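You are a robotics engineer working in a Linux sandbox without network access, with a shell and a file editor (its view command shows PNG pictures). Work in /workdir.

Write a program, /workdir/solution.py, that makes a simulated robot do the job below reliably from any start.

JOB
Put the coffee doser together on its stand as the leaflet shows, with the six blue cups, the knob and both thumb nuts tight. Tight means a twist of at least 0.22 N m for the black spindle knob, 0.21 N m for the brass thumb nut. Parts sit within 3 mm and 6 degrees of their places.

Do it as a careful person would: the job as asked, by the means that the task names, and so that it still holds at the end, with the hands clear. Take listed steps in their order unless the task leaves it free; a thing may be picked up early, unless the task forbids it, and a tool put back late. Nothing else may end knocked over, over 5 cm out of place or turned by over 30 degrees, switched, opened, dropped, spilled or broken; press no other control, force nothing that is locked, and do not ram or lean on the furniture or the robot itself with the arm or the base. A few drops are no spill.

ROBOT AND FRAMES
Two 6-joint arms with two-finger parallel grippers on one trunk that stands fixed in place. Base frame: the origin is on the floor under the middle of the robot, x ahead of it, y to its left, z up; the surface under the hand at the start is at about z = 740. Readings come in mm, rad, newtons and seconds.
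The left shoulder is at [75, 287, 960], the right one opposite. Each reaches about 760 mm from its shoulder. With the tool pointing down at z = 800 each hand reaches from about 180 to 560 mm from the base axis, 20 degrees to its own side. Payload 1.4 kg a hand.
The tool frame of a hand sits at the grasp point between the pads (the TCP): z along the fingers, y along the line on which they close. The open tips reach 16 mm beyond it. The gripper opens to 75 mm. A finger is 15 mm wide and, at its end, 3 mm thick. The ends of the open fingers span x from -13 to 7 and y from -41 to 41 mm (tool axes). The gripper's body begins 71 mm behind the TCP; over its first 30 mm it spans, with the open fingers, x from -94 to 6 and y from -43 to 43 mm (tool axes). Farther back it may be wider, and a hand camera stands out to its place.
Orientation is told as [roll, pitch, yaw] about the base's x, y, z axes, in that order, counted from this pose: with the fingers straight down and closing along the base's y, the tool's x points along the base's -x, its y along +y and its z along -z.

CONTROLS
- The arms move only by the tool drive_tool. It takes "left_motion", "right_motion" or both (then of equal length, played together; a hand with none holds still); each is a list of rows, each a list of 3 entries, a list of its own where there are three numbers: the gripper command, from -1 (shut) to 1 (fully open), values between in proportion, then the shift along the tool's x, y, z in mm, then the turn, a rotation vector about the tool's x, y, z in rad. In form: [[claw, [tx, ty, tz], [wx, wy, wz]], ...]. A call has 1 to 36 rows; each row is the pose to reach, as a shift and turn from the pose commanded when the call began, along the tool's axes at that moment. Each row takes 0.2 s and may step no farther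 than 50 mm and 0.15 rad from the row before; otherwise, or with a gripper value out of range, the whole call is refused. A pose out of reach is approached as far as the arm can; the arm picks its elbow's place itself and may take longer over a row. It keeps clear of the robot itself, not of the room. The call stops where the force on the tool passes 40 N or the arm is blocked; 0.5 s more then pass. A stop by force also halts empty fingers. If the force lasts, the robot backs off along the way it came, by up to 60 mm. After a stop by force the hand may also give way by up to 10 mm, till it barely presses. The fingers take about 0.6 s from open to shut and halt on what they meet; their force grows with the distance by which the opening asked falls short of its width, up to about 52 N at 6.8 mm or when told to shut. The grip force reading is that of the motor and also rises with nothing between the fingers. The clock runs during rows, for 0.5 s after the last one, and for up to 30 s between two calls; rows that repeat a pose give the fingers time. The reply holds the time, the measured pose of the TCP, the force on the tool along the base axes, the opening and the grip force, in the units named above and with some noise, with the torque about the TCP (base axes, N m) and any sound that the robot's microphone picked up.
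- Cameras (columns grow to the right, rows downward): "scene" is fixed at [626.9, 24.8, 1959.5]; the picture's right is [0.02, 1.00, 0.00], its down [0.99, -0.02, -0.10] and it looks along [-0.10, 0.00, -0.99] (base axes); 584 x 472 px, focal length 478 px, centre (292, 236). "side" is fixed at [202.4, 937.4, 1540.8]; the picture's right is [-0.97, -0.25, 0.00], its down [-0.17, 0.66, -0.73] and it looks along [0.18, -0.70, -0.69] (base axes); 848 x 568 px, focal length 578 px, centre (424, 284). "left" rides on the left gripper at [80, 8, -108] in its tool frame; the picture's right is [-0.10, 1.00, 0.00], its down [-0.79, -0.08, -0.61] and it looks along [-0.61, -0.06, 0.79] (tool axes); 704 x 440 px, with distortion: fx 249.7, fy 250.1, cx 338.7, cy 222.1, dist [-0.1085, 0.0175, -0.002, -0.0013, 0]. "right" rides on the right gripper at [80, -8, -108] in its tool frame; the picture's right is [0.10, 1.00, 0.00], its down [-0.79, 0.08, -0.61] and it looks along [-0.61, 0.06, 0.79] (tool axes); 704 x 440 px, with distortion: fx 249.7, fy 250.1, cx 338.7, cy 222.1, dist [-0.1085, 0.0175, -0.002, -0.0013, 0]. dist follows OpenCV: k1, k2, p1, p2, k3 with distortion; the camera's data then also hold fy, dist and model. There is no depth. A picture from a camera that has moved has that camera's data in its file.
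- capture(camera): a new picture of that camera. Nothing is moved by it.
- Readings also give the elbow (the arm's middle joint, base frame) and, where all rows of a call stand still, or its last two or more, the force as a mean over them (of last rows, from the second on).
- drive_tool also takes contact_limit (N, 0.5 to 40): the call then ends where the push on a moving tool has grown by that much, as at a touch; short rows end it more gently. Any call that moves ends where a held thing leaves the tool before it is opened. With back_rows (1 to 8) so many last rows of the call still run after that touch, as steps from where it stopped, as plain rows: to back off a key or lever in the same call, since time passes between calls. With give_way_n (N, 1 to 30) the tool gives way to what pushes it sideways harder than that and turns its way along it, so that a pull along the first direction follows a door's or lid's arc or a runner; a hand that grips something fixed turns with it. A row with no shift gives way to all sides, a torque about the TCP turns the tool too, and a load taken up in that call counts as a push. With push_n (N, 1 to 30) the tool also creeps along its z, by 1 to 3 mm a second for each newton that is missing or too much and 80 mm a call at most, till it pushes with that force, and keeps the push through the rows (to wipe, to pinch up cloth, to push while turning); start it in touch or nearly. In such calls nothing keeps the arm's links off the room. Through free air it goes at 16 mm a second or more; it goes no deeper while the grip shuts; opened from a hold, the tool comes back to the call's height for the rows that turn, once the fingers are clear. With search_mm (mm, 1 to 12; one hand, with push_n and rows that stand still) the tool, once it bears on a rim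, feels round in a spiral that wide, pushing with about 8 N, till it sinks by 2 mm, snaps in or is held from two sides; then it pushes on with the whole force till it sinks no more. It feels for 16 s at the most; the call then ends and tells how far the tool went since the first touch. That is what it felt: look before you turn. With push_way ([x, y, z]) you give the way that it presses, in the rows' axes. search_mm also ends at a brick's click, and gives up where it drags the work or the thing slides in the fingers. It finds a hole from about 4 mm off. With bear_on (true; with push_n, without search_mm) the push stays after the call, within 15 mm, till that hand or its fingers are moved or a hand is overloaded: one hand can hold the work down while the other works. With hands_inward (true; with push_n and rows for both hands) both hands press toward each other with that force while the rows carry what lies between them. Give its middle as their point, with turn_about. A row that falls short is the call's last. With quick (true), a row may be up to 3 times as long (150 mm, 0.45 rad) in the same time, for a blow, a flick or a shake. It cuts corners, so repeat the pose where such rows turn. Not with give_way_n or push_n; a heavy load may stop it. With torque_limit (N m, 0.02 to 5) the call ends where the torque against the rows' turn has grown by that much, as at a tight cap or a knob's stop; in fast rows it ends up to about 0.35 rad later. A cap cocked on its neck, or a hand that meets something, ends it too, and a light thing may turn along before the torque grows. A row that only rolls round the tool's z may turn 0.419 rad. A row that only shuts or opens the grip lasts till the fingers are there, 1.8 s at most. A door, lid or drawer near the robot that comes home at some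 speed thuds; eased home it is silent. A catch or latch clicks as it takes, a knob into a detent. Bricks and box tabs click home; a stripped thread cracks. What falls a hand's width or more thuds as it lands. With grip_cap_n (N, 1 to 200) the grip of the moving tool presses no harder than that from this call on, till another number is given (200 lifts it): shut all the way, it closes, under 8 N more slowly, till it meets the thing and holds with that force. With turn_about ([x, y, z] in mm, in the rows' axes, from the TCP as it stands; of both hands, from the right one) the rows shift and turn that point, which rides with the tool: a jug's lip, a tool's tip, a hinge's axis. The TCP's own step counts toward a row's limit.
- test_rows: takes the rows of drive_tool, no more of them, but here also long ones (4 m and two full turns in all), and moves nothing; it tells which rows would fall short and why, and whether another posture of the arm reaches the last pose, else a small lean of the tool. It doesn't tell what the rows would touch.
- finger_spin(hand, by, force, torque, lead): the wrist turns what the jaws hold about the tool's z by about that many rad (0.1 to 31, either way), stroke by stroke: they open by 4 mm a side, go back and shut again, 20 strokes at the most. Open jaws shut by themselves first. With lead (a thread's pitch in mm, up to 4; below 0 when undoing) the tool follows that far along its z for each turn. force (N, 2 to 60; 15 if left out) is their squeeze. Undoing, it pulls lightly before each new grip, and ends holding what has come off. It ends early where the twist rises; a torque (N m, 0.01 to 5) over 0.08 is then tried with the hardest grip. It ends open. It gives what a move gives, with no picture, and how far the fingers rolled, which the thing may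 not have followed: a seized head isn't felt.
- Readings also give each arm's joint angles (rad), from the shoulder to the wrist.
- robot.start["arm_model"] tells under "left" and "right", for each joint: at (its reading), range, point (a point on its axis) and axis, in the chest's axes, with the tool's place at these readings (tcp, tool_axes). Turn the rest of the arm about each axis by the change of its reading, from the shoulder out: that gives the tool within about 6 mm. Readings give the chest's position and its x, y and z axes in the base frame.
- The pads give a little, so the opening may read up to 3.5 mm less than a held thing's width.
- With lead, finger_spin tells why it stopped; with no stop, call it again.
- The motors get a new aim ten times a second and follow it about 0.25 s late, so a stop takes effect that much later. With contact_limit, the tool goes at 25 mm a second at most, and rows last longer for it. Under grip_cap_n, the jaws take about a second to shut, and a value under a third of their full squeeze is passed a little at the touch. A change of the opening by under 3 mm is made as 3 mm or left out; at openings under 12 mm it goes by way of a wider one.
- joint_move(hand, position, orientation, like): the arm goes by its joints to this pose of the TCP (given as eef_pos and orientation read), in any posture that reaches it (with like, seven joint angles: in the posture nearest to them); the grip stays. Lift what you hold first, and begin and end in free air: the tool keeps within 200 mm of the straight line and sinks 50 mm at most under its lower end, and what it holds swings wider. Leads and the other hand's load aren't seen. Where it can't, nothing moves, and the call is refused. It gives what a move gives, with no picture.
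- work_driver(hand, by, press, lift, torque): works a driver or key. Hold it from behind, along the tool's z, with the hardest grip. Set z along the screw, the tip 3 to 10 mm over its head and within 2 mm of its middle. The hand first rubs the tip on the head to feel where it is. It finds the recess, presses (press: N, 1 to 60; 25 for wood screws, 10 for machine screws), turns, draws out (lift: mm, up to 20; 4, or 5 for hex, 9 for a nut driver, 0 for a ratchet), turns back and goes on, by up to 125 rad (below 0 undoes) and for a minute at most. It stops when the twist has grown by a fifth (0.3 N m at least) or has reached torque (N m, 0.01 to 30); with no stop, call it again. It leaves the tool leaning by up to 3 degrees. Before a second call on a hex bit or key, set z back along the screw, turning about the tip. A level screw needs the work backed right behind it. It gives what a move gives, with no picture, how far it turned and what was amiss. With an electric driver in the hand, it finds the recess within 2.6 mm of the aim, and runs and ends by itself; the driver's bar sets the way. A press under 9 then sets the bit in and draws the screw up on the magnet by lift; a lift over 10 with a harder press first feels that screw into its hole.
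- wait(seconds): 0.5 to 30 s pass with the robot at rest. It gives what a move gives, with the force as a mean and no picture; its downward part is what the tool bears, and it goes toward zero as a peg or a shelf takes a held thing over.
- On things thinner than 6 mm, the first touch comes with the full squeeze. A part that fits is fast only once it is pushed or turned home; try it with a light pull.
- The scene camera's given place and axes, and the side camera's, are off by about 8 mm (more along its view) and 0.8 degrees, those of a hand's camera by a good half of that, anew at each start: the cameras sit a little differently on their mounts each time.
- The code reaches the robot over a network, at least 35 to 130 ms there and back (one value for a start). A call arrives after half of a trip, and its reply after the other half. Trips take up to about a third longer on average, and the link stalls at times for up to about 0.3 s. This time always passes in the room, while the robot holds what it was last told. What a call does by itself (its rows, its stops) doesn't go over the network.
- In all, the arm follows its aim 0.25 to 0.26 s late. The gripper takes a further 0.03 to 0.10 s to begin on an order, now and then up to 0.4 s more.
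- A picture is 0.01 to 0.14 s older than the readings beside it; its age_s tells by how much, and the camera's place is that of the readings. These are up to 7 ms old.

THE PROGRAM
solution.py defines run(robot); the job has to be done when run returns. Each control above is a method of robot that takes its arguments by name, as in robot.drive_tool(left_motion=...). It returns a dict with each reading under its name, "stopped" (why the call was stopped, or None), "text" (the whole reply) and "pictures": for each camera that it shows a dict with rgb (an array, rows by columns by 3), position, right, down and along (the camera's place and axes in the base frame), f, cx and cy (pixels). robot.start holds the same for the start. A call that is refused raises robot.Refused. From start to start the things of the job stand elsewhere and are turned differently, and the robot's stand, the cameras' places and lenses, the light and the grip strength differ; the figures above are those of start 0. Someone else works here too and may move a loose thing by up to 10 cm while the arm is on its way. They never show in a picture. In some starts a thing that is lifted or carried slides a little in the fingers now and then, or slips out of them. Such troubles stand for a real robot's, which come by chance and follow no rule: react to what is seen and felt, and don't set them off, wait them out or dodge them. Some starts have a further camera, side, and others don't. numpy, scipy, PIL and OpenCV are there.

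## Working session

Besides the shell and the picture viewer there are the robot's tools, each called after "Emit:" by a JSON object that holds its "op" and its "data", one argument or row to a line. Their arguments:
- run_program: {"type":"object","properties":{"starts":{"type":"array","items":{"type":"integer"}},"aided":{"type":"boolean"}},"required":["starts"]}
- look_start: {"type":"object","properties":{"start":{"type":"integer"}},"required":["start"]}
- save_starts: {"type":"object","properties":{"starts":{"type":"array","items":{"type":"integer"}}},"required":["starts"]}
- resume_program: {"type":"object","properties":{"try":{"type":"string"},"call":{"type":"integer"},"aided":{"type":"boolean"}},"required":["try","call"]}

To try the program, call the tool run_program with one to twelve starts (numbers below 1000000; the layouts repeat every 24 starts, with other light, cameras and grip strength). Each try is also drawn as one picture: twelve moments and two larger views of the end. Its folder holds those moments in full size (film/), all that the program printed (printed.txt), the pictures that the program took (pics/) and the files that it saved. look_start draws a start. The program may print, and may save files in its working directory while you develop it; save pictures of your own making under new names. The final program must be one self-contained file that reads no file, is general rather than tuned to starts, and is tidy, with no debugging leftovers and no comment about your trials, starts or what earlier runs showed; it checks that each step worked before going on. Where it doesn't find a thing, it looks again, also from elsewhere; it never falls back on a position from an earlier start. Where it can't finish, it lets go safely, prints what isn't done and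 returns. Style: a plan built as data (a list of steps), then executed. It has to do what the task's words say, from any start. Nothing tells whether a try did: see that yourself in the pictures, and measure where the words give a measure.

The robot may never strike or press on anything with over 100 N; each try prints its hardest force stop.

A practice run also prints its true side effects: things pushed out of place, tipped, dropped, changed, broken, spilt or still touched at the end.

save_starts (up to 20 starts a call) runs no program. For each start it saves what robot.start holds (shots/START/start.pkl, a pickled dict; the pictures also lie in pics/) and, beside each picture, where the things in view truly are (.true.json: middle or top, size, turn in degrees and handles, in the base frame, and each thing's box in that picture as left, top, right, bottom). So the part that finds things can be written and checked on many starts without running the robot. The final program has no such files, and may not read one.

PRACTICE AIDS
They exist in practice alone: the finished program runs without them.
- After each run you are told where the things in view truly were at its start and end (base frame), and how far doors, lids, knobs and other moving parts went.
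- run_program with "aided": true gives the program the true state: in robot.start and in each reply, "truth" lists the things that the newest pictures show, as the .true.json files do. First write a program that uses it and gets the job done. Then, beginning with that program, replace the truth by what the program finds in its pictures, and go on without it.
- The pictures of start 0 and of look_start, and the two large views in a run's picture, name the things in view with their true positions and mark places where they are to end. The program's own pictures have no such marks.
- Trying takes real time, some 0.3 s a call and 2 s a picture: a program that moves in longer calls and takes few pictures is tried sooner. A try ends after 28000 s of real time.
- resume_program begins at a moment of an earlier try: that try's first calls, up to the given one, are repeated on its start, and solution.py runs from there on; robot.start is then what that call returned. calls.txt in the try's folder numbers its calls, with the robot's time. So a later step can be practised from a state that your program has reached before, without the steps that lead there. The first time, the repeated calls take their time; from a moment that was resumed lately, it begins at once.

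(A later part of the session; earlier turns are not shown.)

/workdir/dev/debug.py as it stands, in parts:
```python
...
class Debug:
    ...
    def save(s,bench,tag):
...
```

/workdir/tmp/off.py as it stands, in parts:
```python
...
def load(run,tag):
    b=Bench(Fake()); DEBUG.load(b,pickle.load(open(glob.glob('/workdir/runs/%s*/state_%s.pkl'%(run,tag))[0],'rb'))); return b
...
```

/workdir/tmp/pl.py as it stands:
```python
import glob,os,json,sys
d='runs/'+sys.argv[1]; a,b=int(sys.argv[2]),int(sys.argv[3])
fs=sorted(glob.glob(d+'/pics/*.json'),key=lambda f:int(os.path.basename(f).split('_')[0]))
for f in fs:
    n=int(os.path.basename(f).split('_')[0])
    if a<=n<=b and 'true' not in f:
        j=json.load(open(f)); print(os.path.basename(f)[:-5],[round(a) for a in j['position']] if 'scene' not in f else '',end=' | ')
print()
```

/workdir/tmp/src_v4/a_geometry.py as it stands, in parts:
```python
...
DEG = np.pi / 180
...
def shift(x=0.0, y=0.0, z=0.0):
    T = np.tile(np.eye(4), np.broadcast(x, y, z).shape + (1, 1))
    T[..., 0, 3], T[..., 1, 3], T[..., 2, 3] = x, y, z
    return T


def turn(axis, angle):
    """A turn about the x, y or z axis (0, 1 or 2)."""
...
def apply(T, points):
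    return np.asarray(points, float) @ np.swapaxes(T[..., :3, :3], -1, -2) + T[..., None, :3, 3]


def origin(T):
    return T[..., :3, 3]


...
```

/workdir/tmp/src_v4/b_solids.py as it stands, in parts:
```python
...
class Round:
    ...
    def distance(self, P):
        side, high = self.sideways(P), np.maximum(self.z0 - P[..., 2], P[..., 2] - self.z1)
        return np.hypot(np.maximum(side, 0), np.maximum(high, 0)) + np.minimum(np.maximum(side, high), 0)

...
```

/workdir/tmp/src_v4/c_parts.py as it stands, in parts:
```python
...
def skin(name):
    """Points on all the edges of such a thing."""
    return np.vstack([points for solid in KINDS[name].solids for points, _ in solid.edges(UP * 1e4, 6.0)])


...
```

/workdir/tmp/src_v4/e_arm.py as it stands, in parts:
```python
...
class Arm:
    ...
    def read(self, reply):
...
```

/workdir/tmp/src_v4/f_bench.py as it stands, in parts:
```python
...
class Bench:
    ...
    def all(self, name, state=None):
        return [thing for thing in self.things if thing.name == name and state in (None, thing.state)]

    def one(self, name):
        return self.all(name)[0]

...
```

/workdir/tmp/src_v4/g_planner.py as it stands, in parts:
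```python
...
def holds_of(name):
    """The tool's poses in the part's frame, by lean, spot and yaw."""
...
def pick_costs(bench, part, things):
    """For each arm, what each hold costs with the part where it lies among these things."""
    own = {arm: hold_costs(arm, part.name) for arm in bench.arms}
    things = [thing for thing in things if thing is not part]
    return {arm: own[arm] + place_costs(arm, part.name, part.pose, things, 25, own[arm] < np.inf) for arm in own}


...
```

Emit:
{"op": "run_program", "data": {
  "starts": [624,625,626,627,628,629,630,631,632,633,634,635]
}}

```text
start 624: the program ran to its end; ended at 1981 s after 695 calls; force stops 0; side effects: none; picture: runs/050_start624/film.png
truly, at the start (base frame, mm): white wear plate middle [558.0, 400.0, 751.0], turned -70.0 degrees; cup rotor middle [357.0, 356.0, 758.0], turned -76.0 degrees; blue dosing cup middle [296.0, 146.0, 762.0], turned -45.0 degrees; blue dosing cup middle [548.0, -260.0, 762.0], turned 94.0 degrees; blue dosing cup middle [447.0, -153.0, 762.0], turned 161.0 degrees; blue dosing cup middle [349.0, -3.0, 762.0], turned -54.0 degrees; blue dosing cup middle [411.0, -82.0, 762.0], turned 4.0 degrees; blue dosing cup middle [439.0, -346.0, 762.0], turned 157.0 degrees; gold top disc middle [513.0, 546.0, 752.0], turned -85.0 degrees; black spacer middle [360.0, 155.0, 762.0], turned 34.0 degrees; black spacer middle [275.0, 75.0, 762.0], turned -4.0 degrees; hopper bridge middle [502.0, -20.0, 746.0], turned 3.0 degrees; clear hopper middle [659.0, -123.0, 782.0], turned -93.0 degrees; hopper lid middle [725.0, -263.0, 755.0], turned -141.0 degrees; black spindle knob middle [667.0, 170.0, 751.0], turned -48.0 degrees; brass thumb nut middle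 [279.0, -23.0, 747.0], turned 128.0 degrees
truly, at the end (base frame, mm): white wear plate middle [518.0, 155.0, 796.0], turned -90.0 degrees; cup rotor middle [518.0, 155.0, 813.0], turned -90.0 degrees; blue dosing cup middle [544.0, 110.0, 817.0], turned -36.0 degrees; blue dosing cup middle [492.0, 110.0, 817.0], turned 123.0 degrees; blue dosing cup middle [492.0, 200.0, 817.0], turned -160.0 degrees; blue dosing cup middle [570.0, 155.0, 817.0], turned -15.0 degrees; blue dosing cup middle [544.0, 200.0, 817.0], turned 23.0 degrees; blue dosing cup middle [466.0, 155.0, 817.0], turned -153.0 degrees; gold top disc middle [518.0, 155.0, 843.0], turned -150.0 degrees; black spacer middle [570.0, 252.0, 821.0], turned 43.0 degrees; black spacer middle [570.0, 58.0, 821.0], turned 15.0 degrees; hopper bridge middle [571.0, 155.0, 849.0], turned -90.0 degrees; clear hopper middle [571.0, 155.0, 883.0], turned -66.0 degrees; hopper lid middle [571.0, 155.0, 934.0], turned -102.0 degrees; black spindle knob middle [518.0, 155.0, 866.0], turned -34.0 degrees; brass thumb nut middle [570.0, 252.0, 862.0], turned 156.0 degrees
Trouble: the nut is not where it was

start 625: the program ran to its end; ended at 1890 s after 681 calls; force stops 0; side effects: none; picture: runs/050_start625/film.png
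truly, at the start (base frame, mm): white wear plate middle [556.0, 313.0, 751.0], turned 179.0 degrees; cup rotor middle [347.0, 288.0, 758.0], turned -96.0 degrees; blue dosing cup middle [397.0, 2.0, 762.0], turned 63.0 degrees; blue dosing cup middle [323.0, -308.0, 762.0], turned 24.0 degrees; blue dosing cup middle [657.0, -194.0, 762.0], turned 146.0 degrees; blue dosing cup middle [401.0, -388.0, 762.0], turned -119.0 degrees; blue dosing cup middle [681.0, -74.0, 762.0], turned 116.0 degrees; blue dosing cup middle [357.0, -137.0, 762.0], turned 98.0 degrees; gold top disc middle [436.0, 502.0, 752.0], turned -99.0 degrees; black spacer middle [302.0, -106.0, 762.0], turned 38.0 degrees; black spacer middle [297.0, 95.0, 762.0], turned -161.0 degrees; hopper bridge middle [503.0, -78.0, 746.0], turned 0.0 degrees; clear hopper middle [640.0, 24.0, 782.0], turned -66.0 degrees; hopper lid middle [498.0, -305.0, 755.0], turned -136.0 degrees; black spindle knob middle [332.0, 44.0, 751.0], turned 2.0 degrees; brass thumb nut middle [312.0, -48.0, 747.0], turned 58.0 degrees
truly, at the end (base frame, mm): white wear plate middle [518.0, 105.0, 796.0], turned -90.0 degrees; cup rotor middle [518.0, 105.0, 813.0], turned -90.0 degrees; blue dosing cup middle [570.0, 105.0, 817.0], turned 94.0 degrees; blue dosing cup middle [492.0, 60.0, 817.0], turned 14.0 degrees; blue dosing cup middle [492.0, 150.0, 817.0], turned -172.0 degrees; blue dosing cup middle [544.0, 60.0, 817.0], turned -69.0 degrees; blue dosing cup middle [466.0, 105.0, 817.0], turned 125.0 degrees; blue dosing cup middle [544.0, 150.0, 817.0], turned 128.0 degrees; gold top disc middle [518.0, 105.0, 843.0], turned -150.0 degrees; black spacer middle [570.0, 202.0, 821.0], turned 78.0 degrees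; black spacer middle [570.0, 8.0, 821.0], turned 168.0 degrees; hopper bridge middle [570.0, 105.0, 849.0], turned -90.0 degrees; clear hopper middle [571.0, 105.0, 883.0], turned -59.0 degrees; hopper lid middle [571.0, 105.0, 934.0], turned -97.0 degrees; black spindle knob middle [518.0, 105.0, 866.0], turned -2.0 degrees; brass thumb nut middle [570.0, 202.0, 862.0], turned 67.0 degrees
Trouble: the cup is not where it was

start 626: the program ran to its end; ended at 3022 s after 1166 calls; force stops 0; side effects: none; picture: runs/050_start626/film.png
truly, at the start (base frame, mm): white wear plate middle [560.0, 357.0, 751.0], turned -74.0 degrees; cup rotor middle [334.0, 317.0, 758.0], turned -94.0 degrees; blue dosing cup middle [310.0, -180.0, 762.0], turned 89.0 degrees; blue dosing cup middle [484.0, -210.0, 762.0], turned -177.0 degrees; blue dosing cup middle [365.0, -158.0, 762.0], turned 86.0 degrees; blue dosing cup middle [366.0, -409.0, 762.0], turned 178.0 degrees; blue dosing cup middle [425.0, -320.0, 762.0], turned -5.0 degrees; blue dosing cup middle [479.0, -274.0, 762.0], turned 110.0 degrees; gold top disc middle [466.0, 502.0, 752.0], turned -104.0 degrees; black spacer middle [331.0, 52.0, 762.0], turned 61.0 degrees; black spacer middle [671.0, 89.0, 762.0], turned 21.0 degrees; hopper bridge middle [486.0, -77.0, 746.0], turned 2.0 degrees; clear hopper middle [703.0, -199.0, 782.0], turned -116.0 degrees; hopper lid middle [624.0, -345.0, 755.0], turned 134.0 degrees; black spindle knob middle [372.0, 180.0, 751.0], turned 169.0 degrees; brass thumb nut middle [328.0, -67.0, 747.0], turned 15.0 degrees
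truly, at the end (base frame, mm): white wear plate middle [518.0, 105.0, 796.0], turned -90.0 degrees; cup rotor middle [518.0, 105.0, 813.0], turned -151.0 degrees; blue dosing cup middle [571.0, 105.0, 817.0], turned 138.0 degrees; blue dosing cup middle [544.0, 60.0, 817.0], turned -147.0 degrees; blue dosing cup middle [545.0, 150.0, 817.0], turned 113.0 degrees; blue dosing cup middle [466.0, 106.0, 817.0], turned -132.0 degrees; blue dosing cup middle [492.0, 151.0, 817.0], turned 26.0 degrees; blue dosing cup middle [492.0, 60.0, 817.0], turned 150.0 degrees; gold top disc middle [518.0, 105.0, 843.0], turned -150.0 degrees; black spacer middle [570.0, 202.0, 821.0], turned 82.0 degrees; black spacer middle [570.0, 8.0, 821.0], turned 69.0 degrees; hopper bridge middle [570.0, 105.0, 849.0], turned -90.0 degrees; clear hopper middle [703.0, -199.0, 782.0], turned -116.0 degrees; hopper lid middle [624.0, -345.0, 755.0], turned 134.0 degrees; black spindle knob middle [518.0, 105.0, 866.0], turned 144.0 degrees; brass thumb nut middle [570.0, 202.0, 862.0], turned 25.0 degrees
Trouble: the left arm was stopped: stopped in row 5 (left hand): the held thing left the tool; the commanded pose is now the measured one
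Trouble: the nut is nowhere to be seen
Trouble: the nut is nowhere to be seen
Trouble: the nut is nowhere to be seen
Trouble: the nut is nowhere to be seen
Trouble: the nut is nowhere to be seen
Trouble: the nut is nowhere to be seen
Trouble: the nut is nowhere to be seen
Trouble: the nut is nowhere to be seen
Not done: put on the nut
Not done: screw down the nut
Not done: put on the hopper
Not done: put on the lid

start 627: the program ran to its end; ended at 1832 s after 656 calls; force stops 0; side effects: none; picture: runs/050_start627/film.png
truly, at the start (base frame, mm): white wear plate middle [508.0, 406.0, 751.0], turned -71.0 degrees; cup rotor middle [316.0, 348.0, 758.0], turned -84.0 degrees; blue dosing cup middle [419.0, -168.0, 762.0], turned -123.0 degrees; blue dosing cup middle [316.0, -20.0, 762.0], turned -56.0 degrees; blue dosing cup middle [425.0, -363.0, 762.0], turned -116.0 degrees; blue dosing cup middle [305.0, -365.0, 762.0], turned 106.0 degrees; blue dosing cup middle [253.0, -36.0, 762.0], turned -161.0 degrees; blue dosing cup middle [297.0, 105.0, 762.0], turned -128.0 degrees; gold top disc middle [411.0, 529.0, 752.0], turned -93.0 degrees; black spacer middle [309.0, 43.0, 762.0], turned 1.0 degrees; black spacer middle [305.0, -280.0, 762.0], turned -139.0 degrees; hopper bridge middle [472.0, -36.0, 746.0], turned 1.0 degrees; clear hopper middle [615.0, -204.0, 782.0], turned 59.0 degrees; hopper lid middle [523.0, -367.0, 755.0], turned 91.0 degrees; black spindle knob middle [340.0, 186.0, 751.0], turned -154.0 degrees; brass thumb nut middle [256.0, 198.0, 747.0], turned -43.0 degrees
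truly, at the end (base frame, mm): white wear plate middle [468.0, 155.0, 796.0], turned -90.0 degrees; cup rotor middle [468.0, 155.0, 813.0], turned -149.0 degrees; blue dosing cup middle [442.0, 200.0, 817.0], turned -93.0 degrees; blue dosing cup middle [520.0, 155.0, 817.0], turned -16.0 degrees; blue dosing cup middle [442.0, 110.0, 817.0], turned -65.0 degrees; blue dosing cup middle [416.0, 155.0, 817.0], turned -154.0 degrees; blue dosing cup middle [494.0, 110.0, 817.0], turned -121.0 degrees; blue dosing cup middle [493.0, 200.0, 817.0], turned -107.0 degrees; gold top disc middle [468.0, 155.0, 843.0], turned -150.0 degrees; black spacer middle [520.0, 252.0, 821.0], turned 33.0 degrees; black spacer middle [520.0, 58.0, 821.0], turned -117.0 degrees; hopper bridge middle [520.0, 155.0, 849.0], turned -90.0 degrees; clear hopper middle [520.0, 155.0, 883.0], turned 107.0 degrees; hopper lid middle [520.0, 154.0, 934.0], turned 151.0 degrees; black spindle knob middle [468.0, 155.0, 866.0], turned -177.0 degrees; brass thumb nut middle [520.0, 58.0, 862.0], turned -115.0 degrees

start 628: the program ran to its end; ended at 1944 s after 691 calls; force stops 0; side effects: none; picture: runs/050_start628/film.png
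truly, at the start (base frame, mm): white wear plate middle [592.0, 466.0, 751.0], turned -76.0 degrees; cup rotor middle [372.0, 413.0, 758.0], turned -82.0 degrees; blue dosing cup middle [597.0, -180.0, 762.0], turned -64.0 degrees; blue dosing cup middle [331.0, -164.0, 762.0], turned -91.0 degrees; blue dosing cup middle [295.0, 46.0, 762.0], turned -93.0 degrees; blue dosing cup middle [336.0, -28.0, 762.0], turned 170.0 degrees; blue dosing cup middle [355.0, 48.0, 762.0], turned 118.0 degrees; blue dosing cup middle [421.0, -275.0, 762.0], turned 2.0 degrees; gold top disc middle [441.0, 587.0, 752.0], turned -89.0 degrees; black spacer middle [407.0, 73.0, 762.0], turned 171.0 degrees; black spacer middle [348.0, 147.0, 762.0], turned -109.0 degrees; hopper bridge middle [503.0, 22.0, 746.0], turned 0.0 degrees; clear hopper middle [578.0, -85.0, 788.0], turned -90.0 degrees; hopper lid middle [582.0, -264.0, 755.0], turned -1.0 degrees; black spindle knob middle [660.0, 305.0, 751.0], turned -75.0 degrees; brass thumb nut middle [297.0, 180.0, 747.0], turned -139.0 degrees
truly, at the end (base frame, mm): white wear plate middle [518.0, 205.0, 796.0], turned -89.0 degrees; cup rotor middle [518.0, 205.0, 813.0], turned -90.0 degrees; blue dosing cup middle [492.0, 160.0, 817.0], turned -39.0 degrees; blue dosing cup middle [492.0, 250.0, 817.0], turned -41.0 degrees; blue dosing cup middle [570.0, 205.0, 817.0], turned -54.0 degrees; blue dosing cup middle [544.0, 160.0, 817.0], turned -178.0 degrees; blue dosing cup middle [544.0, 250.0, 817.0], turned 128.0 degrees; blue dosing cup middle [466.0, 205.0, 817.0], turned 42.0 degrees; gold top disc middle [518.0, 205.0, 843.0], turned -150.0 degrees; black spacer middle [570.0, 108.0, 821.0], turned 152.0 degrees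; black spacer middle [570.0, 302.0, 821.0], turned -88.0 degrees; hopper bridge middle [571.0, 205.0, 849.0], turned -90.0 degrees; clear hopper middle [571.0, 205.0, 883.0], turned -44.0 degrees; hopper lid middle [571.0, 204.0, 934.0], turned 59.0 degrees; black spindle knob middle [518.0, 205.0, 866.0], turned -100.0 degrees; brass thumb nut middle [570.0, 108.0, 862.0], turned -146.0 degrees
Trouble: the plate is not where it was
Trouble: the left arm was stopped: stopped in row 6 (left hand): the held thing left the tool; the commanded pose is now the measured one
Trouble: the left arm was stopped: stopped in row 6 (left hand): the held thing left the tool; the commanded pose is now the measured one

start 629: the program ran to its end; ended at 1994 s after 716 calls; force stops 0; side effects: none; picture: runs/050_start629/film.png
truly, at the start (base frame, mm): white wear plate middle [558.0, 250.0, 751.0], turned -70.0 degrees; cup rotor middle [380.0, 218.0, 758.0], turned -85.0 degrees; blue dosing cup middle [411.0, -472.0, 762.0], turned -53.0 degrees; blue dosing cup middle [346.0, -254.0, 762.0], turned 154.0 degrees; blue dosing cup middle [511.0, -434.0, 762.0], turned 96.0 degrees; blue dosing cup middle [379.0, -49.0, 762.0], turned -144.0 degrees; blue dosing cup middle [301.0, -335.0, 762.0], turned 146.0 degrees; blue dosing cup middle [628.0, -392.0, 762.0], turned 162.0 degrees; gold top disc middle [481.0, 416.0, 752.0], turned -94.0 degrees; black spacer middle [651.0, 14.0, 762.0], turned 114.0 degrees; black spacer middle [409.0, -311.0, 762.0], turned 32.0 degrees; hopper bridge middle [508.0, -184.0, 746.0], turned 2.0 degrees; clear hopper middle [578.0, -285.0, 788.0], turned -90.0 degrees; hopper lid middle [674.0, -489.0,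 755.0], turned 137.0 degrees; black spindle knob middle [302.0, -110.0, 751.0], turned -173.0 degrees; brass thumb nut middle [296.0, 6.0, 747.0], turned -65.0 degrees
truly, at the end (base frame, mm): white wear plate middle [518.0, 5.0, 796.0], turned -90.0 degrees; cup rotor middle [518.0, 5.0, 813.0], turned -89.0 degrees; blue dosing cup middle [544.0, -40.0, 817.0], turned 21.0 degrees; blue dosing cup middle [492.0, 50.0, 817.0], turned 165.0 degrees; blue dosing cup middle [570.0, 6.0, 817.0], turned 128.0 degrees; blue dosing cup middle [544.0, 51.0, 817.0], turned -133.0 degrees; blue dosing cup middle [466.0, 5.0, 817.0], turned -134.0 degrees; blue dosing cup middle [492.0, -40.0, 817.0], turned -167.0 degrees; gold top disc middle [518.0, 5.0, 843.0], turned -150.0 degrees; black spacer middle [570.0, 102.0, 821.0], turned 114.0 degrees; black spacer middle [570.0, -92.0, 821.0], turned 63.0 degrees; hopper bridge middle [570.0, 5.0, 849.0], turned 90.0 degrees; clear hopper middle [570.0, 5.0, 883.0], turned -68.0 degrees; hopper lid middle [570.0, 6.0, 934.0], turned -172.0 degrees; black spindle knob middle [518.0, 5.0, 866.0], turned -169.0 degrees; brass thumb nut middle [570.0, 102.0, 862.0], turned -61.0 degrees

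start 630: the program ran to its end; ended at 1933 s after 650 calls; force stops 0; side effects: none; picture: runs/050_start630/film.png
truly, at the start (base frame, mm): white wear plate middle [508.0, 250.0, 751.0], turned -70.0 degrees; cup rotor middle [323.0, 220.0, 758.0], turned -78.0 degrees; blue dosing cup middle [248.0, -284.0, 762.0], turned -138.0 degrees; blue dosing cup middle [368.0, -328.0, 762.0], turned -65.0 degrees; blue dosing cup middle [387.0, -388.0, 762.0], turned 32.0 degrees; blue dosing cup middle [287.0, -174.0, 762.0], turned 21.0 degrees; blue dosing cup middle [345.0, -250.0, 762.0], turned 135.0 degrees; blue dosing cup middle [474.0, -382.0, 762.0], turned -86.0 degrees; gold top disc middle [476.0, 405.0, 752.0], turned -89.0 degrees; black spacer middle [312.0, -40.0, 762.0], turned -171.0 degrees; black spacer middle [597.0, -89.0, 762.0], turned -97.0 degrees; hopper bridge middle [453.0, -178.0, 746.0], turned 0.0 degrees; clear hopper middle [670.0, -280.0, 782.0], turned -66.0 degrees; hopper lid middle [637.0, -423.0, 755.0], turned -17.0 degrees; black spindle knob middle [260.0, -67.0, 751.0], turned 82.0 degrees; brass thumb nut middle [254.0, 30.0, 747.0], turned -177.0 degrees
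truly, at the end (base frame, mm): white wear plate middle [468.0, 5.0, 796.0], turned -90.0 degrees; cup rotor middle [468.0, 5.0, 813.0], turned -90.0 degrees; blue dosing cup middle [416.0, 5.0, 817.0], turned -79.0 degrees; blue dosing cup middle [494.0, -40.0, 817.0], turned -16.0 degrees; blue dosing cup middle [442.0, 50.0, 817.0], turned 81.0 degrees; blue dosing cup middle [520.0, 5.0, 817.0], turned 70.0 degrees; blue dosing cup middle [442.0, -40.0, 817.0], turned 144.0 degrees; blue dosing cup middle [494.0, 50.0, 817.0], turned -24.0 degrees; gold top disc middle [468.0, 5.0, 843.0], turned -150.0 degrees; black spacer middle [520.0, 102.0, 821.0], turned -152.0 degrees; black spacer middle [520.0, -92.0, 821.0], turned -76.0 degrees; hopper bridge middle [520.0, 5.0, 849.0], turned 90.0 degrees; clear hopper middle [521.0, 5.0, 883.0], turned -38.0 degrees; hopper lid middle [521.0, 5.0, 934.0], turned 22.0 degrees; black spindle knob middle [468.0, 5.0, 866.0], turned 98.0 degrees; brass thumb nut middle [520.0, 102.0, 862.0], turned -139.0 degrees
Trouble: the cup is not where it was

start 631: the program ran to its end; ended at 1847 s after 626 calls; force stops 0; side effects: none; picture: runs/050_start631/film.png
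truly, at the start (base frame, mm): white wear plate middle [554.0, 439.0, 751.0], turned -45.0 degrees; cup rotor middle [323.0, 370.0, 758.0], turned -78.0 degrees; blue dosing cup middle [260.0, 142.0, 762.0], turned -33.0 degrees; blue dosing cup middle [347.0, -252.0, 762.0], turned -129.0 degrees; blue dosing cup middle [315.0, -95.0, 762.0], turned -139.0 degrees; blue dosing cup middle [390.0, -190.0, 762.0], turned 84.0 degrees; blue dosing cup middle [230.0, -39.0, 762.0], turned 127.0 degrees; blue dosing cup middle [284.0, -247.0, 762.0], turned -33.0 degrees; gold top disc middle [418.0, 558.0, 752.0], turned -96.0 degrees; black spacer middle [243.0, -96.0, 762.0], turned -172.0 degrees; black spacer middle [387.0, -90.0, 762.0], turned 137.0 degrees; hopper bridge middle [441.0, -29.0, 746.0], turned 0.0 degrees; clear hopper middle [635.0, -226.0, 782.0], turned -17.0 degrees; hopper lid middle [500.0, -296.0, 755.0], turned -94.0 degrees; black spindle knob middle [254.0, 47.0, 751.0], turned 131.0 degrees; brass thumb nut middle [335.0, 122.0, 747.0], turned -112.0 degrees
truly, at the end (base frame, mm): white wear plate middle [468.0, 155.0, 796.0], turned -89.0 degrees; cup rotor middle [468.0, 155.0, 813.0], turned -150.0 degrees; blue dosing cup middle [494.0, 110.0, 817.0], turned 17.0 degrees; blue dosing cup middle [442.0, 110.0, 817.0], turned -123.0 degrees; blue dosing cup middle [520.0, 155.0, 817.0], turned -88.0 degrees; blue dosing cup middle [494.0, 200.0, 817.0], turned 112.0 degrees; blue dosing cup middle [416.0, 155.0, 817.0], turned -113.0 degrees; blue dosing cup middle [442.0, 200.0, 817.0], turned 19.0 degrees; gold top disc middle [468.0, 155.0, 843.0], turned -150.0 degrees; black spacer middle [520.0, 58.0, 821.0], turned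 -52.0 degrees; black spacer middle [520.0, 252.0, 821.0], turned 178.0 degrees; hopper bridge middle [520.0, 155.0, 849.0], turned -90.0 degrees; clear hopper middle [521.0, 155.0, 883.0], turned 13.0 degrees; hopper lid middle [522.0, 155.0, 934.0], turned -44.0 degrees; black spindle knob middle [468.0, 155.0, 866.0], turned -178.0 degrees; brass thumb nut middle [520.0, 58.0, 862.0], turned -134.0 degrees

start 632: the program ran to its end; ended at 1835 s after 657 calls; force stops 0; side effects: none; picture: runs/050_start632/film.png
truly, at the start (base frame, mm): white wear plate middle [508.0, 300.0, 751.0], turned -70.0 degrees; cup rotor middle [329.0, 261.0, 758.0], turned -92.0 degrees; blue dosing cup middle [432.0, -265.0, 762.0], turned 103.0 degrees; blue dosing cup middle [673.0, -310.0, 762.0], turned -114.0 degrees; blue dosing cup middle [614.0, -43.0, 762.0], turned 87.0 degrees; blue dosing cup middle [287.0, -53.0, 762.0], turned 16.0 degrees; blue dosing cup middle [487.0, -266.0, 762.0], turned -18.0 degrees; blue dosing cup middle [241.0, -311.0, 762.0], turned -165.0 degrees; gold top disc middle [432.0, 440.0, 752.0], turned -85.0 degrees; black spacer middle [250.0, 31.0, 762.0], turned 141.0 degrees; black spacer middle [389.0, -316.0, 762.0], turned 59.0 degrees; hopper bridge middle [453.0, -128.0, 746.0], turned 0.0 degrees; clear hopper middle [580.0, -226.0, 782.0], turned 153.0 degrees; hopper lid middle [360.0, -456.0, 755.0], turned -55.0 degrees; black spindle knob middle [290.0, -192.0, 751.0], turned 129.0 degrees; brass thumb nut middle [227.0, 104.0, 747.0], turned 151.0 degrees
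truly, at the end (base frame, mm): white wear plate middle [468.0, 55.0, 796.0], turned -90.0 degrees; cup rotor middle [468.0, 55.0, 813.0], turned -89.0 degrees; blue dosing cup middle [494.0, 10.0, 817.0], turned 133.0 degrees; blue dosing cup middle [442.0, 10.0, 817.0], turned -95.0 degrees; blue dosing cup middle [416.0, 55.0, 817.0], turned 58.0 degrees; blue dosing cup middle [520.0, 55.0, 817.0], turned 66.0 degrees; blue dosing cup middle [442.0, 100.0, 817.0], turned 2.0 degrees; blue dosing cup middle [494.0, 100.0, 817.0], turned -115.0 degrees; gold top disc middle [468.0, 55.0, 843.0], turned -150.0 degrees; black spacer middle [520.0, 152.0, 821.0], turned -170.0 degrees; black spacer middle [520.0, -42.0, 821.0], turned 89.0 degrees; hopper bridge middle [520.0, 55.0, 849.0], turned -90.0 degrees; clear hopper middle [521.0, 55.0, 883.0], turned 176.0 degrees; hopper lid middle [521.0, 56.0, 934.0], turned 15.0 degrees; black spindle knob middle [468.0, 55.0, 866.0], turned 141.0 degrees; brass thumb nut middle [520.0, -42.0, 862.0], turned 58.0 degrees
Trouble: the cup is not where it was

start 633: the program ran to its end; ended at 1886 s after 662 calls; force stops 0; side effects: none; picture: runs/050_start633/film.png
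truly, at the start (base frame, mm): white wear plate middle [508.0, 350.0, 751.0], turned -70.0 degrees; cup rotor middle [274.0, 209.0, 758.0], turned 164.0 degrees; blue dosing cup middle [288.0, 37.0, 762.0], turned 71.0 degrees; blue dosing cup middle [493.0, -286.0, 762.0], turned 3.0 degrees; blue dosing cup middle [336.0, -122.0, 762.0], turned 52.0 degrees; blue dosing cup middle [609.0, 1.0, 762.0], turned 2.0 degrees; blue dosing cup middle [622.0, -217.0, 762.0], turned 141.0 degrees; blue dosing cup middle [372.0, -247.0, 762.0], turned 36.0 degrees; gold top disc middle [504.0, 506.0, 752.0], turned -92.0 degrees; black spacer middle [332.0, -25.0, 762.0], turned -140.0 degrees; black spacer middle [295.0, -311.0, 762.0], turned -35.0 degrees; hopper bridge middle [531.0, -81.0, 746.0], turned -176.0 degrees; clear hopper middle [528.0, -185.0, 788.0], turned -90.0 degrees; hopper lid middle [361.0, -405.0, 755.0], turned 16.0 degrees; black spindle knob middle [253.0, -41.0, 751.0], turned -178.0 degrees; brass thumb nut middle [634.0, 191.0, 747.0], turned 91.0 degrees
truly, at the end (base frame, mm): white wear plate middle [468.0, 105.0, 796.0], turned -90.0 degrees; cup rotor middle [468.0, 105.0, 813.0], turned -150.0 degrees; blue dosing cup middle [520.0, 105.0, 817.0], turned 121.0 degrees; blue dosing cup middle [494.0, 60.0, 817.0], turned 31.0 degrees; blue dosing cup middle [494.0, 151.0, 817.0], turned 72.0 degrees; blue dosing cup middle [443.0, 60.0, 817.0], turned 1.0 degrees; blue dosing cup middle [416.0, 105.0, 817.0], turned 121.0 degrees; blue dosing cup middle [442.0, 150.0, 817.0], turned 56.0 degrees; gold top disc middle [468.0, 105.0, 843.0], turned -150.0 degrees; black spacer middle [520.0, 202.0, 821.0], turned -110.0 degrees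; black spacer middle [520.0, 8.0, 821.0], turned 54.0 degrees; hopper bridge middle [521.0, 105.0, 849.0], turned 90.0 degrees; clear hopper middle [521.0, 105.0, 883.0], turned -67.0 degrees; hopper lid middle [521.0, 105.0, 934.0], turned 95.0 degrees; black spindle knob middle [468.0, 105.0, 866.0], turned -152.0 degrees; brass thumb nut middle [520.0, 8.0, 862.0], turned 56.0 degrees
Trouble: the cup is not where it was

start 634: the program ran to its end; ended at 1996 s after 729 calls; force stops 0; side effects: none; picture: runs/050_start634/film.png
truly, at the start (base frame, mm): white wear plate middle [578.0, 256.0, 751.0], turned -77.0 degrees; cup rotor middle [373.0, 220.0, 758.0], turned -78.0 degrees; blue dosing cup middle [465.0, -458.0, 762.0], turned -150.0 degrees; blue dosing cup middle [366.0, -211.0, 762.0], turned -1.0 degrees; blue dosing cup middle [387.0, -25.0, 762.0], turned 138.0 degrees; blue dosing cup middle [296.0, -418.0, 762.0], turned -18.0 degrees; blue dosing cup middle [374.0, -422.0, 762.0], turned -27.0 degrees; blue dosing cup middle [292.0, -84.0, 762.0], turned -16.0 degrees; gold top disc middle [515.0, 399.0, 752.0], turned -87.0 degrees; black spacer middle [331.0, -28.0, 762.0], turned -19.0 degrees; black spacer middle [380.0, -87.0, 762.0], turned -112.0 degrees; hopper bridge middle [529.0, -179.0, 746.0], turned -6.0 degrees; clear hopper middle [458.0, -334.0, 782.0], turned 95.0 degrees; hopper lid middle [672.0, -411.0, 755.0], turned 162.0 degrees; black spindle knob middle [392.0, 65.0, 751.0], turned 32.0 degrees; brass thumb nut middle [324.0, 81.0, 747.0], turned 110.0 degrees
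truly, at the end (base frame, mm): white wear plate middle [518.0, 5.0, 796.0], turned -91.0 degrees; cup rotor middle [518.0, 5.0, 813.0], turned -90.0 degrees; blue dosing cup middle [570.0, 5.0, 817.0], turned -121.0 degrees; blue dosing cup middle [492.0, -40.0, 817.0], turned 9.0 degrees; blue dosing cup middle [492.0, 50.0, 817.0], turned 148.0 degrees; blue dosing cup middle [466.0, 5.0, 817.0], turned 82.0 degrees; blue dosing cup middle [544.0, -40.0, 817.0], turned 33.0 degrees; blue dosing cup middle [544.0, 50.0, 817.0], turned -7.0 degrees; gold top disc middle [518.0, 5.0, 843.0], turned -150.0 degrees; black spacer middle [570.0, 102.0, 821.0], turned 1.0 degrees; black spacer middle [570.0, -92.0, 821.0], turned -123.0 degrees; hopper bridge middle [570.0, 5.0, 849.0], turned 90.0 degrees; clear hopper middle [571.0, 5.0, 883.0], turned 144.0 degrees; hopper lid middle [571.0, 6.0, 934.0], turned -158.0 degrees; black spindle knob middle [518.0, 5.0, 866.0], turned -8.0 degrees; brass thumb nut middle [570.0, -92.0, 862.0], turned 35.0 degrees
Trouble: the cup is not where it was

start 635: the program ran to its end; ended at 1950 s after 680 calls; force stops 0; side effects: none; picture: runs/050_start635/film.png
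truly, at the start (base frame, mm): white wear plate middle [508.0, 300.0, 751.0], turned -70.0 degrees; cup rotor middle [325.0, 259.0, 758.0], turned -81.0 degrees; blue dosing cup middle [411.0, -276.0, 762.0], turned 36.0 degrees; blue dosing cup middle [349.0, -344.0, 762.0], turned -67.0 degrees; blue dosing cup middle [479.0, -324.0, 762.0], turned 38.0 degrees; blue dosing cup middle [373.0, -427.0, 762.0], turned -41.0 degrees; blue dosing cup middle [288.0, -308.0, 762.0], turned 90.0 degrees; blue dosing cup middle [264.0, -84.0, 762.0], turned 47.0 degrees; gold top disc middle [435.0, 443.0, 752.0], turned -89.0 degrees; black spacer middle [348.0, -3.0, 762.0], turned -128.0 degrees; black spacer middle [327.0, -106.0, 762.0], turned 10.0 degrees; hopper bridge middle [519.0, -130.0, 746.0], turned 5.0 degrees; clear hopper middle [580.0, -244.0, 782.0], turned -179.0 degrees; hopper lid middle [632.0, -412.0, 755.0], turned 75.0 degrees; black spindle knob middle [322.0, -194.0, 751.0], turned 176.0 degrees; brass thumb nut middle [305.0, 117.0, 747.0], turned -140.0 degrees
truly, at the end (base frame, mm): white wear plate middle [468.0, 55.0, 796.0], turned -89.0 degrees; cup rotor middle [468.0, 55.0, 813.0], turned -90.0 degrees; blue dosing cup middle [442.0, 100.0, 817.0], turned 75.0 degrees; blue dosing cup middle [442.0, 10.0, 817.0], turned -27.0 degrees; blue dosing cup middle [494.0, 100.0, 817.0], turned 89.0 degrees; blue dosing cup middle [494.0, 10.0, 817.0], turned 20.0 degrees; blue dosing cup middle [416.0, 55.0, 817.0], turned 70.0 degrees; blue dosing cup middle [520.0, 56.0, 817.0], turned 107.0 degrees; gold top disc middle [468.0, 55.0, 843.0], turned -150.0 degrees; black spacer middle [520.0, -42.0, 821.0], turned -148.0 degrees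; black spacer middle [520.0, 152.0, 821.0], turned 51.0 degrees; hopper bridge middle [520.0, 55.0, 849.0], turned 90.0 degrees; clear hopper middle [520.0, 56.0, 883.0], turned -150.0 degrees; hopper lid middle [520.0, 55.0, 934.0], turned 125.0 degrees; black spindle knob middle [468.0, 55.0, 866.0], turned -177.0 degrees; brass thumb nut middle [520.0, 152.0, 862.0], turned -141.0 degrees
```

View /workdir/runs/050_start626/film.png

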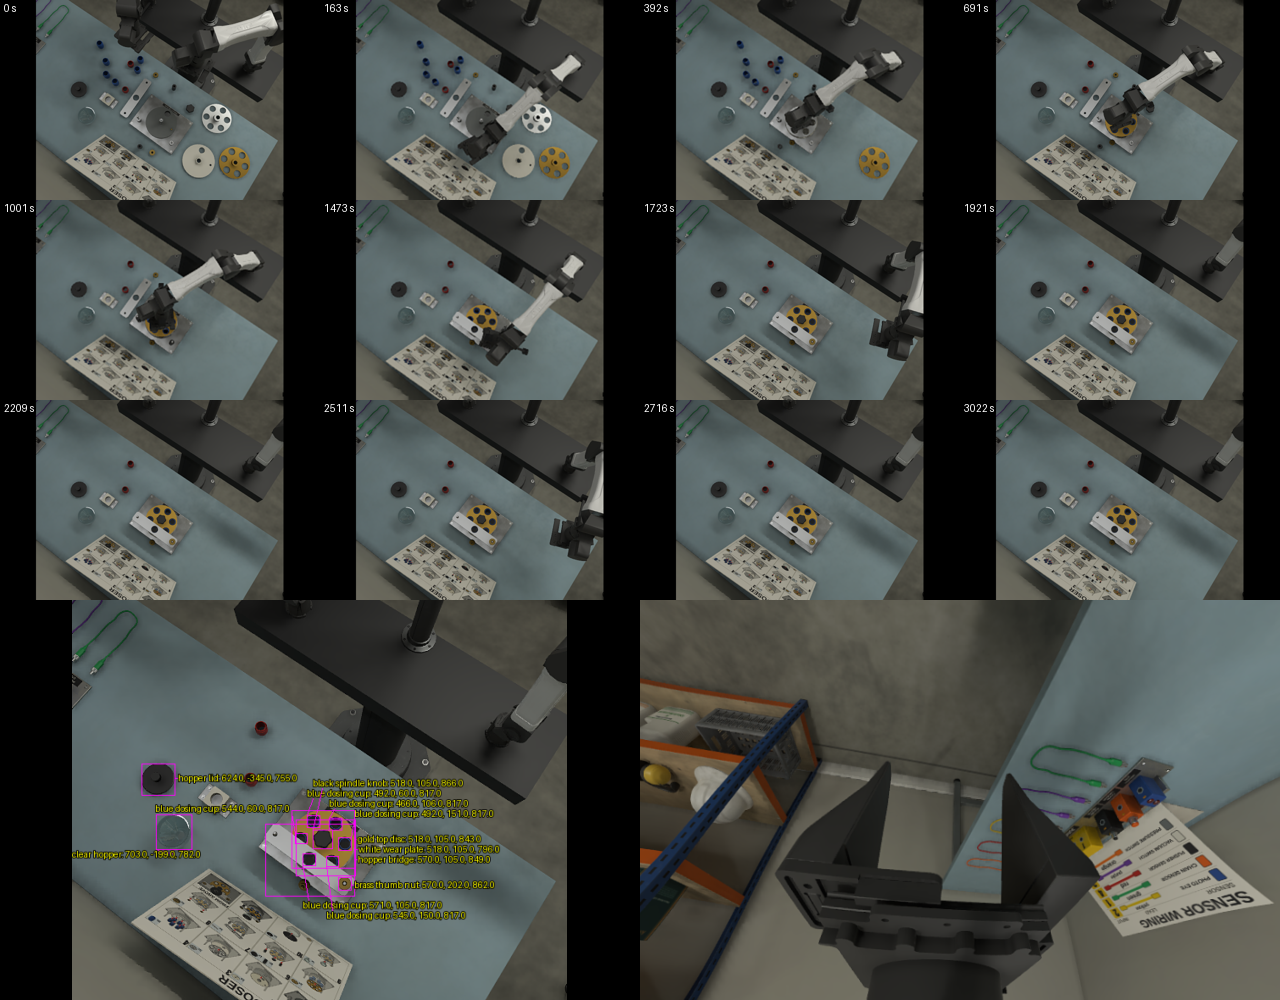

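```bash
cd /workdir; python3 tmp/pl.py 050_start626 50 125
```

```text
051_scene  | 052_scene  | 056_left [534, 205, 836] | 058_left [534, 206, 796] | 061_left [534, 206, 794] | 072_scene  | 074_right [338, -188, 1063] | 077_right [354, -291, 1081] | 079_right [290, -253, 1100] | 081_right [220, -45, 1067] | 083_right [293, -121, 1082] | 086_right [219, -127, 1100] | 088_right [352, -375, 1064] | 090_right [307, -465, 1082] | 092_right [275, -398, 1099] | 096_left [369, 269, 1063] | 098_left [335, 175, 1082] | 100_left [297, 239, 1102] | 103_left [301, 95, 1065] | 105_left [221, 39, 1085] | 107_left [224, 112, 1103] | 110_left [321, 450, 1070] | 112_left [354, 353, 1082] | 114_left [284, 382, 1100] | 115_scene  | 117_left [449, 392, 876] | 119_left [448, 393, 838] | 121_left [448, 394, 838] | 125_left [419, 171, 989] | 
```

```bash
cd /workdir; python3 - <<'EOF'
from PIL import Image
import numpy as np,glob
d='runs/050_start626/pics/'
last=sorted(glob.glob(d+'*_scene.png'),key=lambda f:int(f.split('/')[-1].split('_')[0]))[-1]
a=[Image.open(f).convert('RGB').crop((200,230,360,400)).resize((480,510),Image.LANCZOS) for f in (d+'052_scene.png',d+'072_scene.png',last)]
b=[Image.open(d+f).convert('RGB').crop((190,40,510,380)).resize((480,510),Image.LANCZOS) for f in ('056_left.png','061_left.png','098_left.png')]
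Image.fromarray(np.vstack([np.hstack(a),np.hstack(b)])).save('tmp/a.png')
EOF
```

```text
(no output)
```

View /workdir/tmp/a.png

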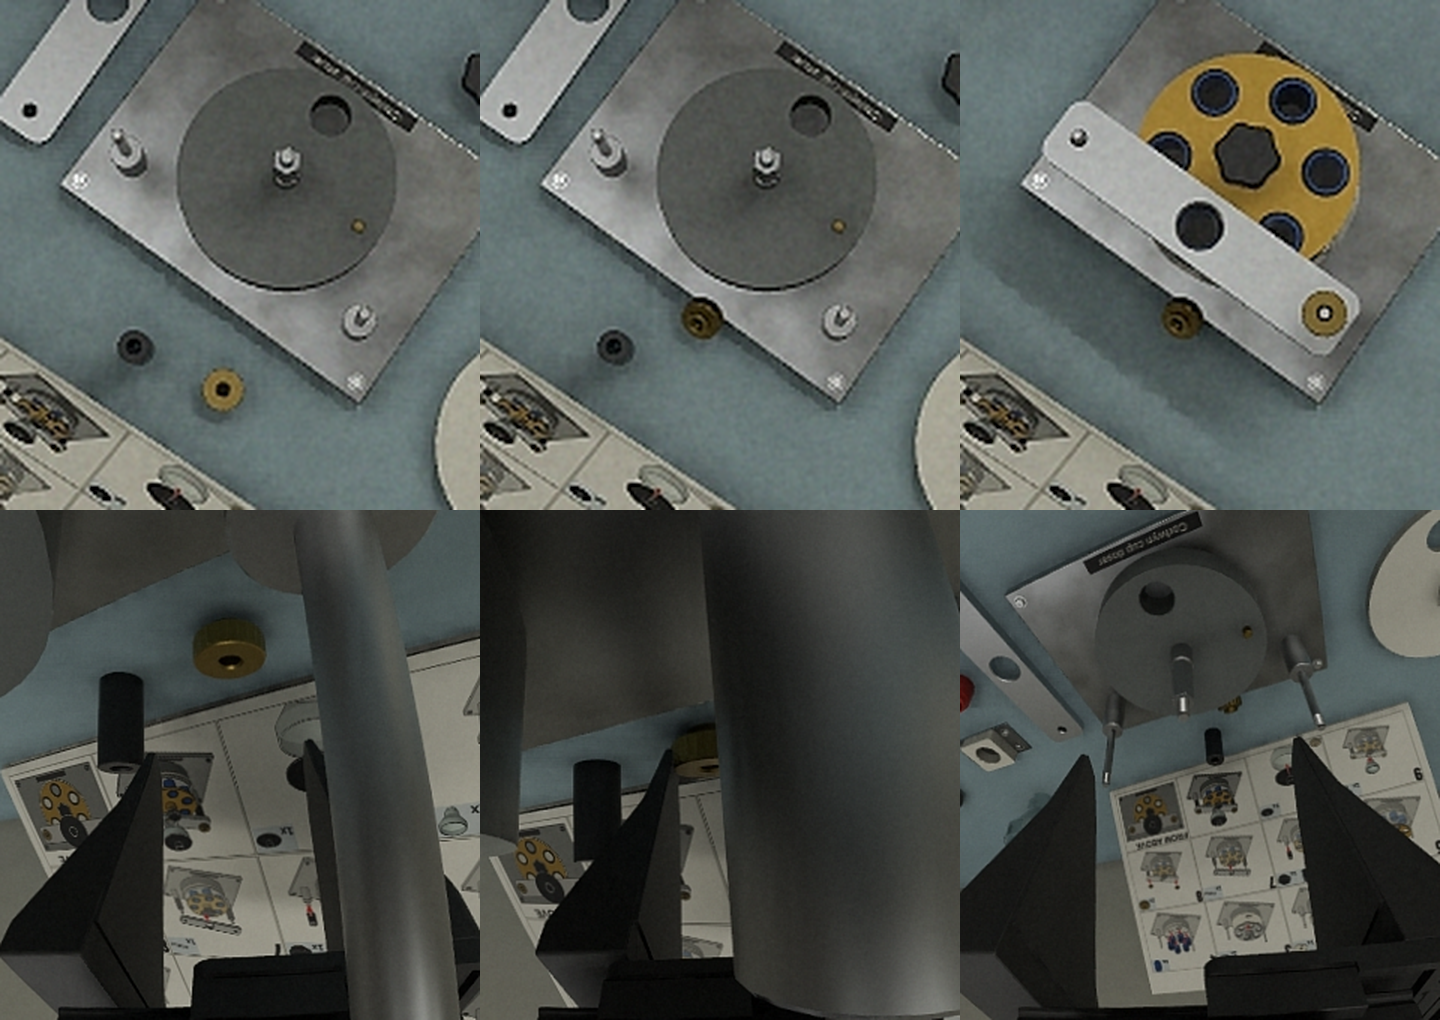

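```bash
cd /workdir; cat > tmp/s4.py <<'EOF'
exec(open('/workdir/tmp/off.py').read())
b=load('028_start194','ready'); S=b.one('stand').pose; print(origin(S))
nut=max(b.all('nut'),key=lambda t:t.pose[0,3]); print(origin(nut.pose))
def leaning(side,along,tilt,flip):
    # rests with its lower face on the plate's edge and its outer rim on the table
    R=turn(1,tilt*DEG)@(turn(0,np.pi) if flip else np.eye(4))
    P=apply(R,skin('nut')); T=shift(0,0,-P[:,2].min())@R
    half={0:94.5,90:129.6,180:94.5,270:129.6}[side]
    st=b.one('stand')
    for d in np.arange(25,-10,-0.25):
        pose=S@turn(2,side*DEG)@shift(half+d,along)@T
        if st.distance(apply(pose,np.vstack([skin('nut'),skin('nut')*[.75,.75,1]]))).min()<0: return pose,d
for side,along in ((0,20),(0,-60),(0,100),(90,0),(180,0),(180,80)):
  for tilt,flip in ((27,1),(33,1),(45,1),(20,0),(45,0)):
    nut.pose,d=leaning(side,along,tilt,flip)
    c=pick_costs(b,nut,b.things); a=min(c,key=lambda a:c[a].min()); i=np.unravel_index(c[a].argmin(),c[a].shape)
    tool=nut.pose@holds_of('nut')[i]
    print(side,along,tilt,flip,'d',d,a.hand,'cost %.1f'%c[a].min(),'lean %.0f'%np.degrees(np.arccos(-tool[2,2])),'spot',i[1],np.isfinite(c[a]).sum(),flush=True)
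EOF
time python3 tmp/s4.py
```

```text
[504.34  80.3  740.  ]
[644.02 129.8  740.  ]
0 20 27 1 d 16.0 left cost 3.9 lean 28 spot 5 20
0 20 33 1 d 13.5 left cost 4.9 lean 27 spot 5 15
0 20 45 1 d 12.25 left cost inf lean 167 spot 0 0
0 20 20 0 d 8.25 left cost 4.0 lean 27 spot 0 68
0 20 45 0 d 4.75 left cost inf lean 77 spot 0 0
0 -60 27 1 d 16.0 left cost inf lean 175 spot 0 0
0 -60 33 1 d 13.5 left cost inf lean 179 spot 0 0
0 -60 45 1 d 12.25 left cost inf lean 167 spot 0 0
0 -60 20 0 d 8.25 left cost 8.9 lean 37 spot 4 6
0 -60 45 0 d 4.75 left cost inf lean 77 spot 0 0
0 100 27 1 d 16.0 left cost 5.7 lean 40 spot 5 10
0 100 33 1 d 13.5 left cost 5.9 lean 40 spot 5 9
0 100 45 1 d 12.25 left cost inf lean 167 spot 0 0
0 100 20 0 d 8.25 left cost 6.1 lean 44 spot 1 47
0 100 45 0 d 4.75 left cost inf lean 77 spot 0 0
90 0 27 1 d 16.0 left cost 1.8 lean 4 spot 5 195
90 0 33 1 d 13.5 left cost 1.6 lean 25 spot 5 206
90 0 45 1 d 12.25 left cost 1.6 lean 23 spot 5 175
90 0 20 0 d 8.25 left cost 2.4 lean 3 spot 0 835
90 0 45 0 d 4.75 left cost 2.3 lean 22 spot 0 910
180 0 27 1 d 16.0 left cost 1.0 lean 50 spot 5 165
180 0 33 1 d 13.5 left cost 1.2 lean 49 spot 5 150
180 0 45 1 d 12.25 left cost 1.8 lean 53 spot 5 97
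180 0 20 0 d 8.25 left cost 1.6 lean 50 spot 0 799
180 0 45 0 d 4.75 left cost 2.2 lean 53 spot 0 485
180 80 27 1 d 16.0 left cost 1.1 lean 43 spot 5 146
180 80 33 1 d 13.5 left cost 1.4 lean 49 spot 5 141
180 80 45 1 d 12.25 left cost 2.0 lean 53 spot 5 85
180 80 20 0 d 8.25 left cost 1.7 lean 43 spot 0 758
180 80 45 0 d 4.75 left cost 2.3 lean 53 spot 0 371
real	0m28.572s
user	0m35.242s
sys	0m1.929s
```

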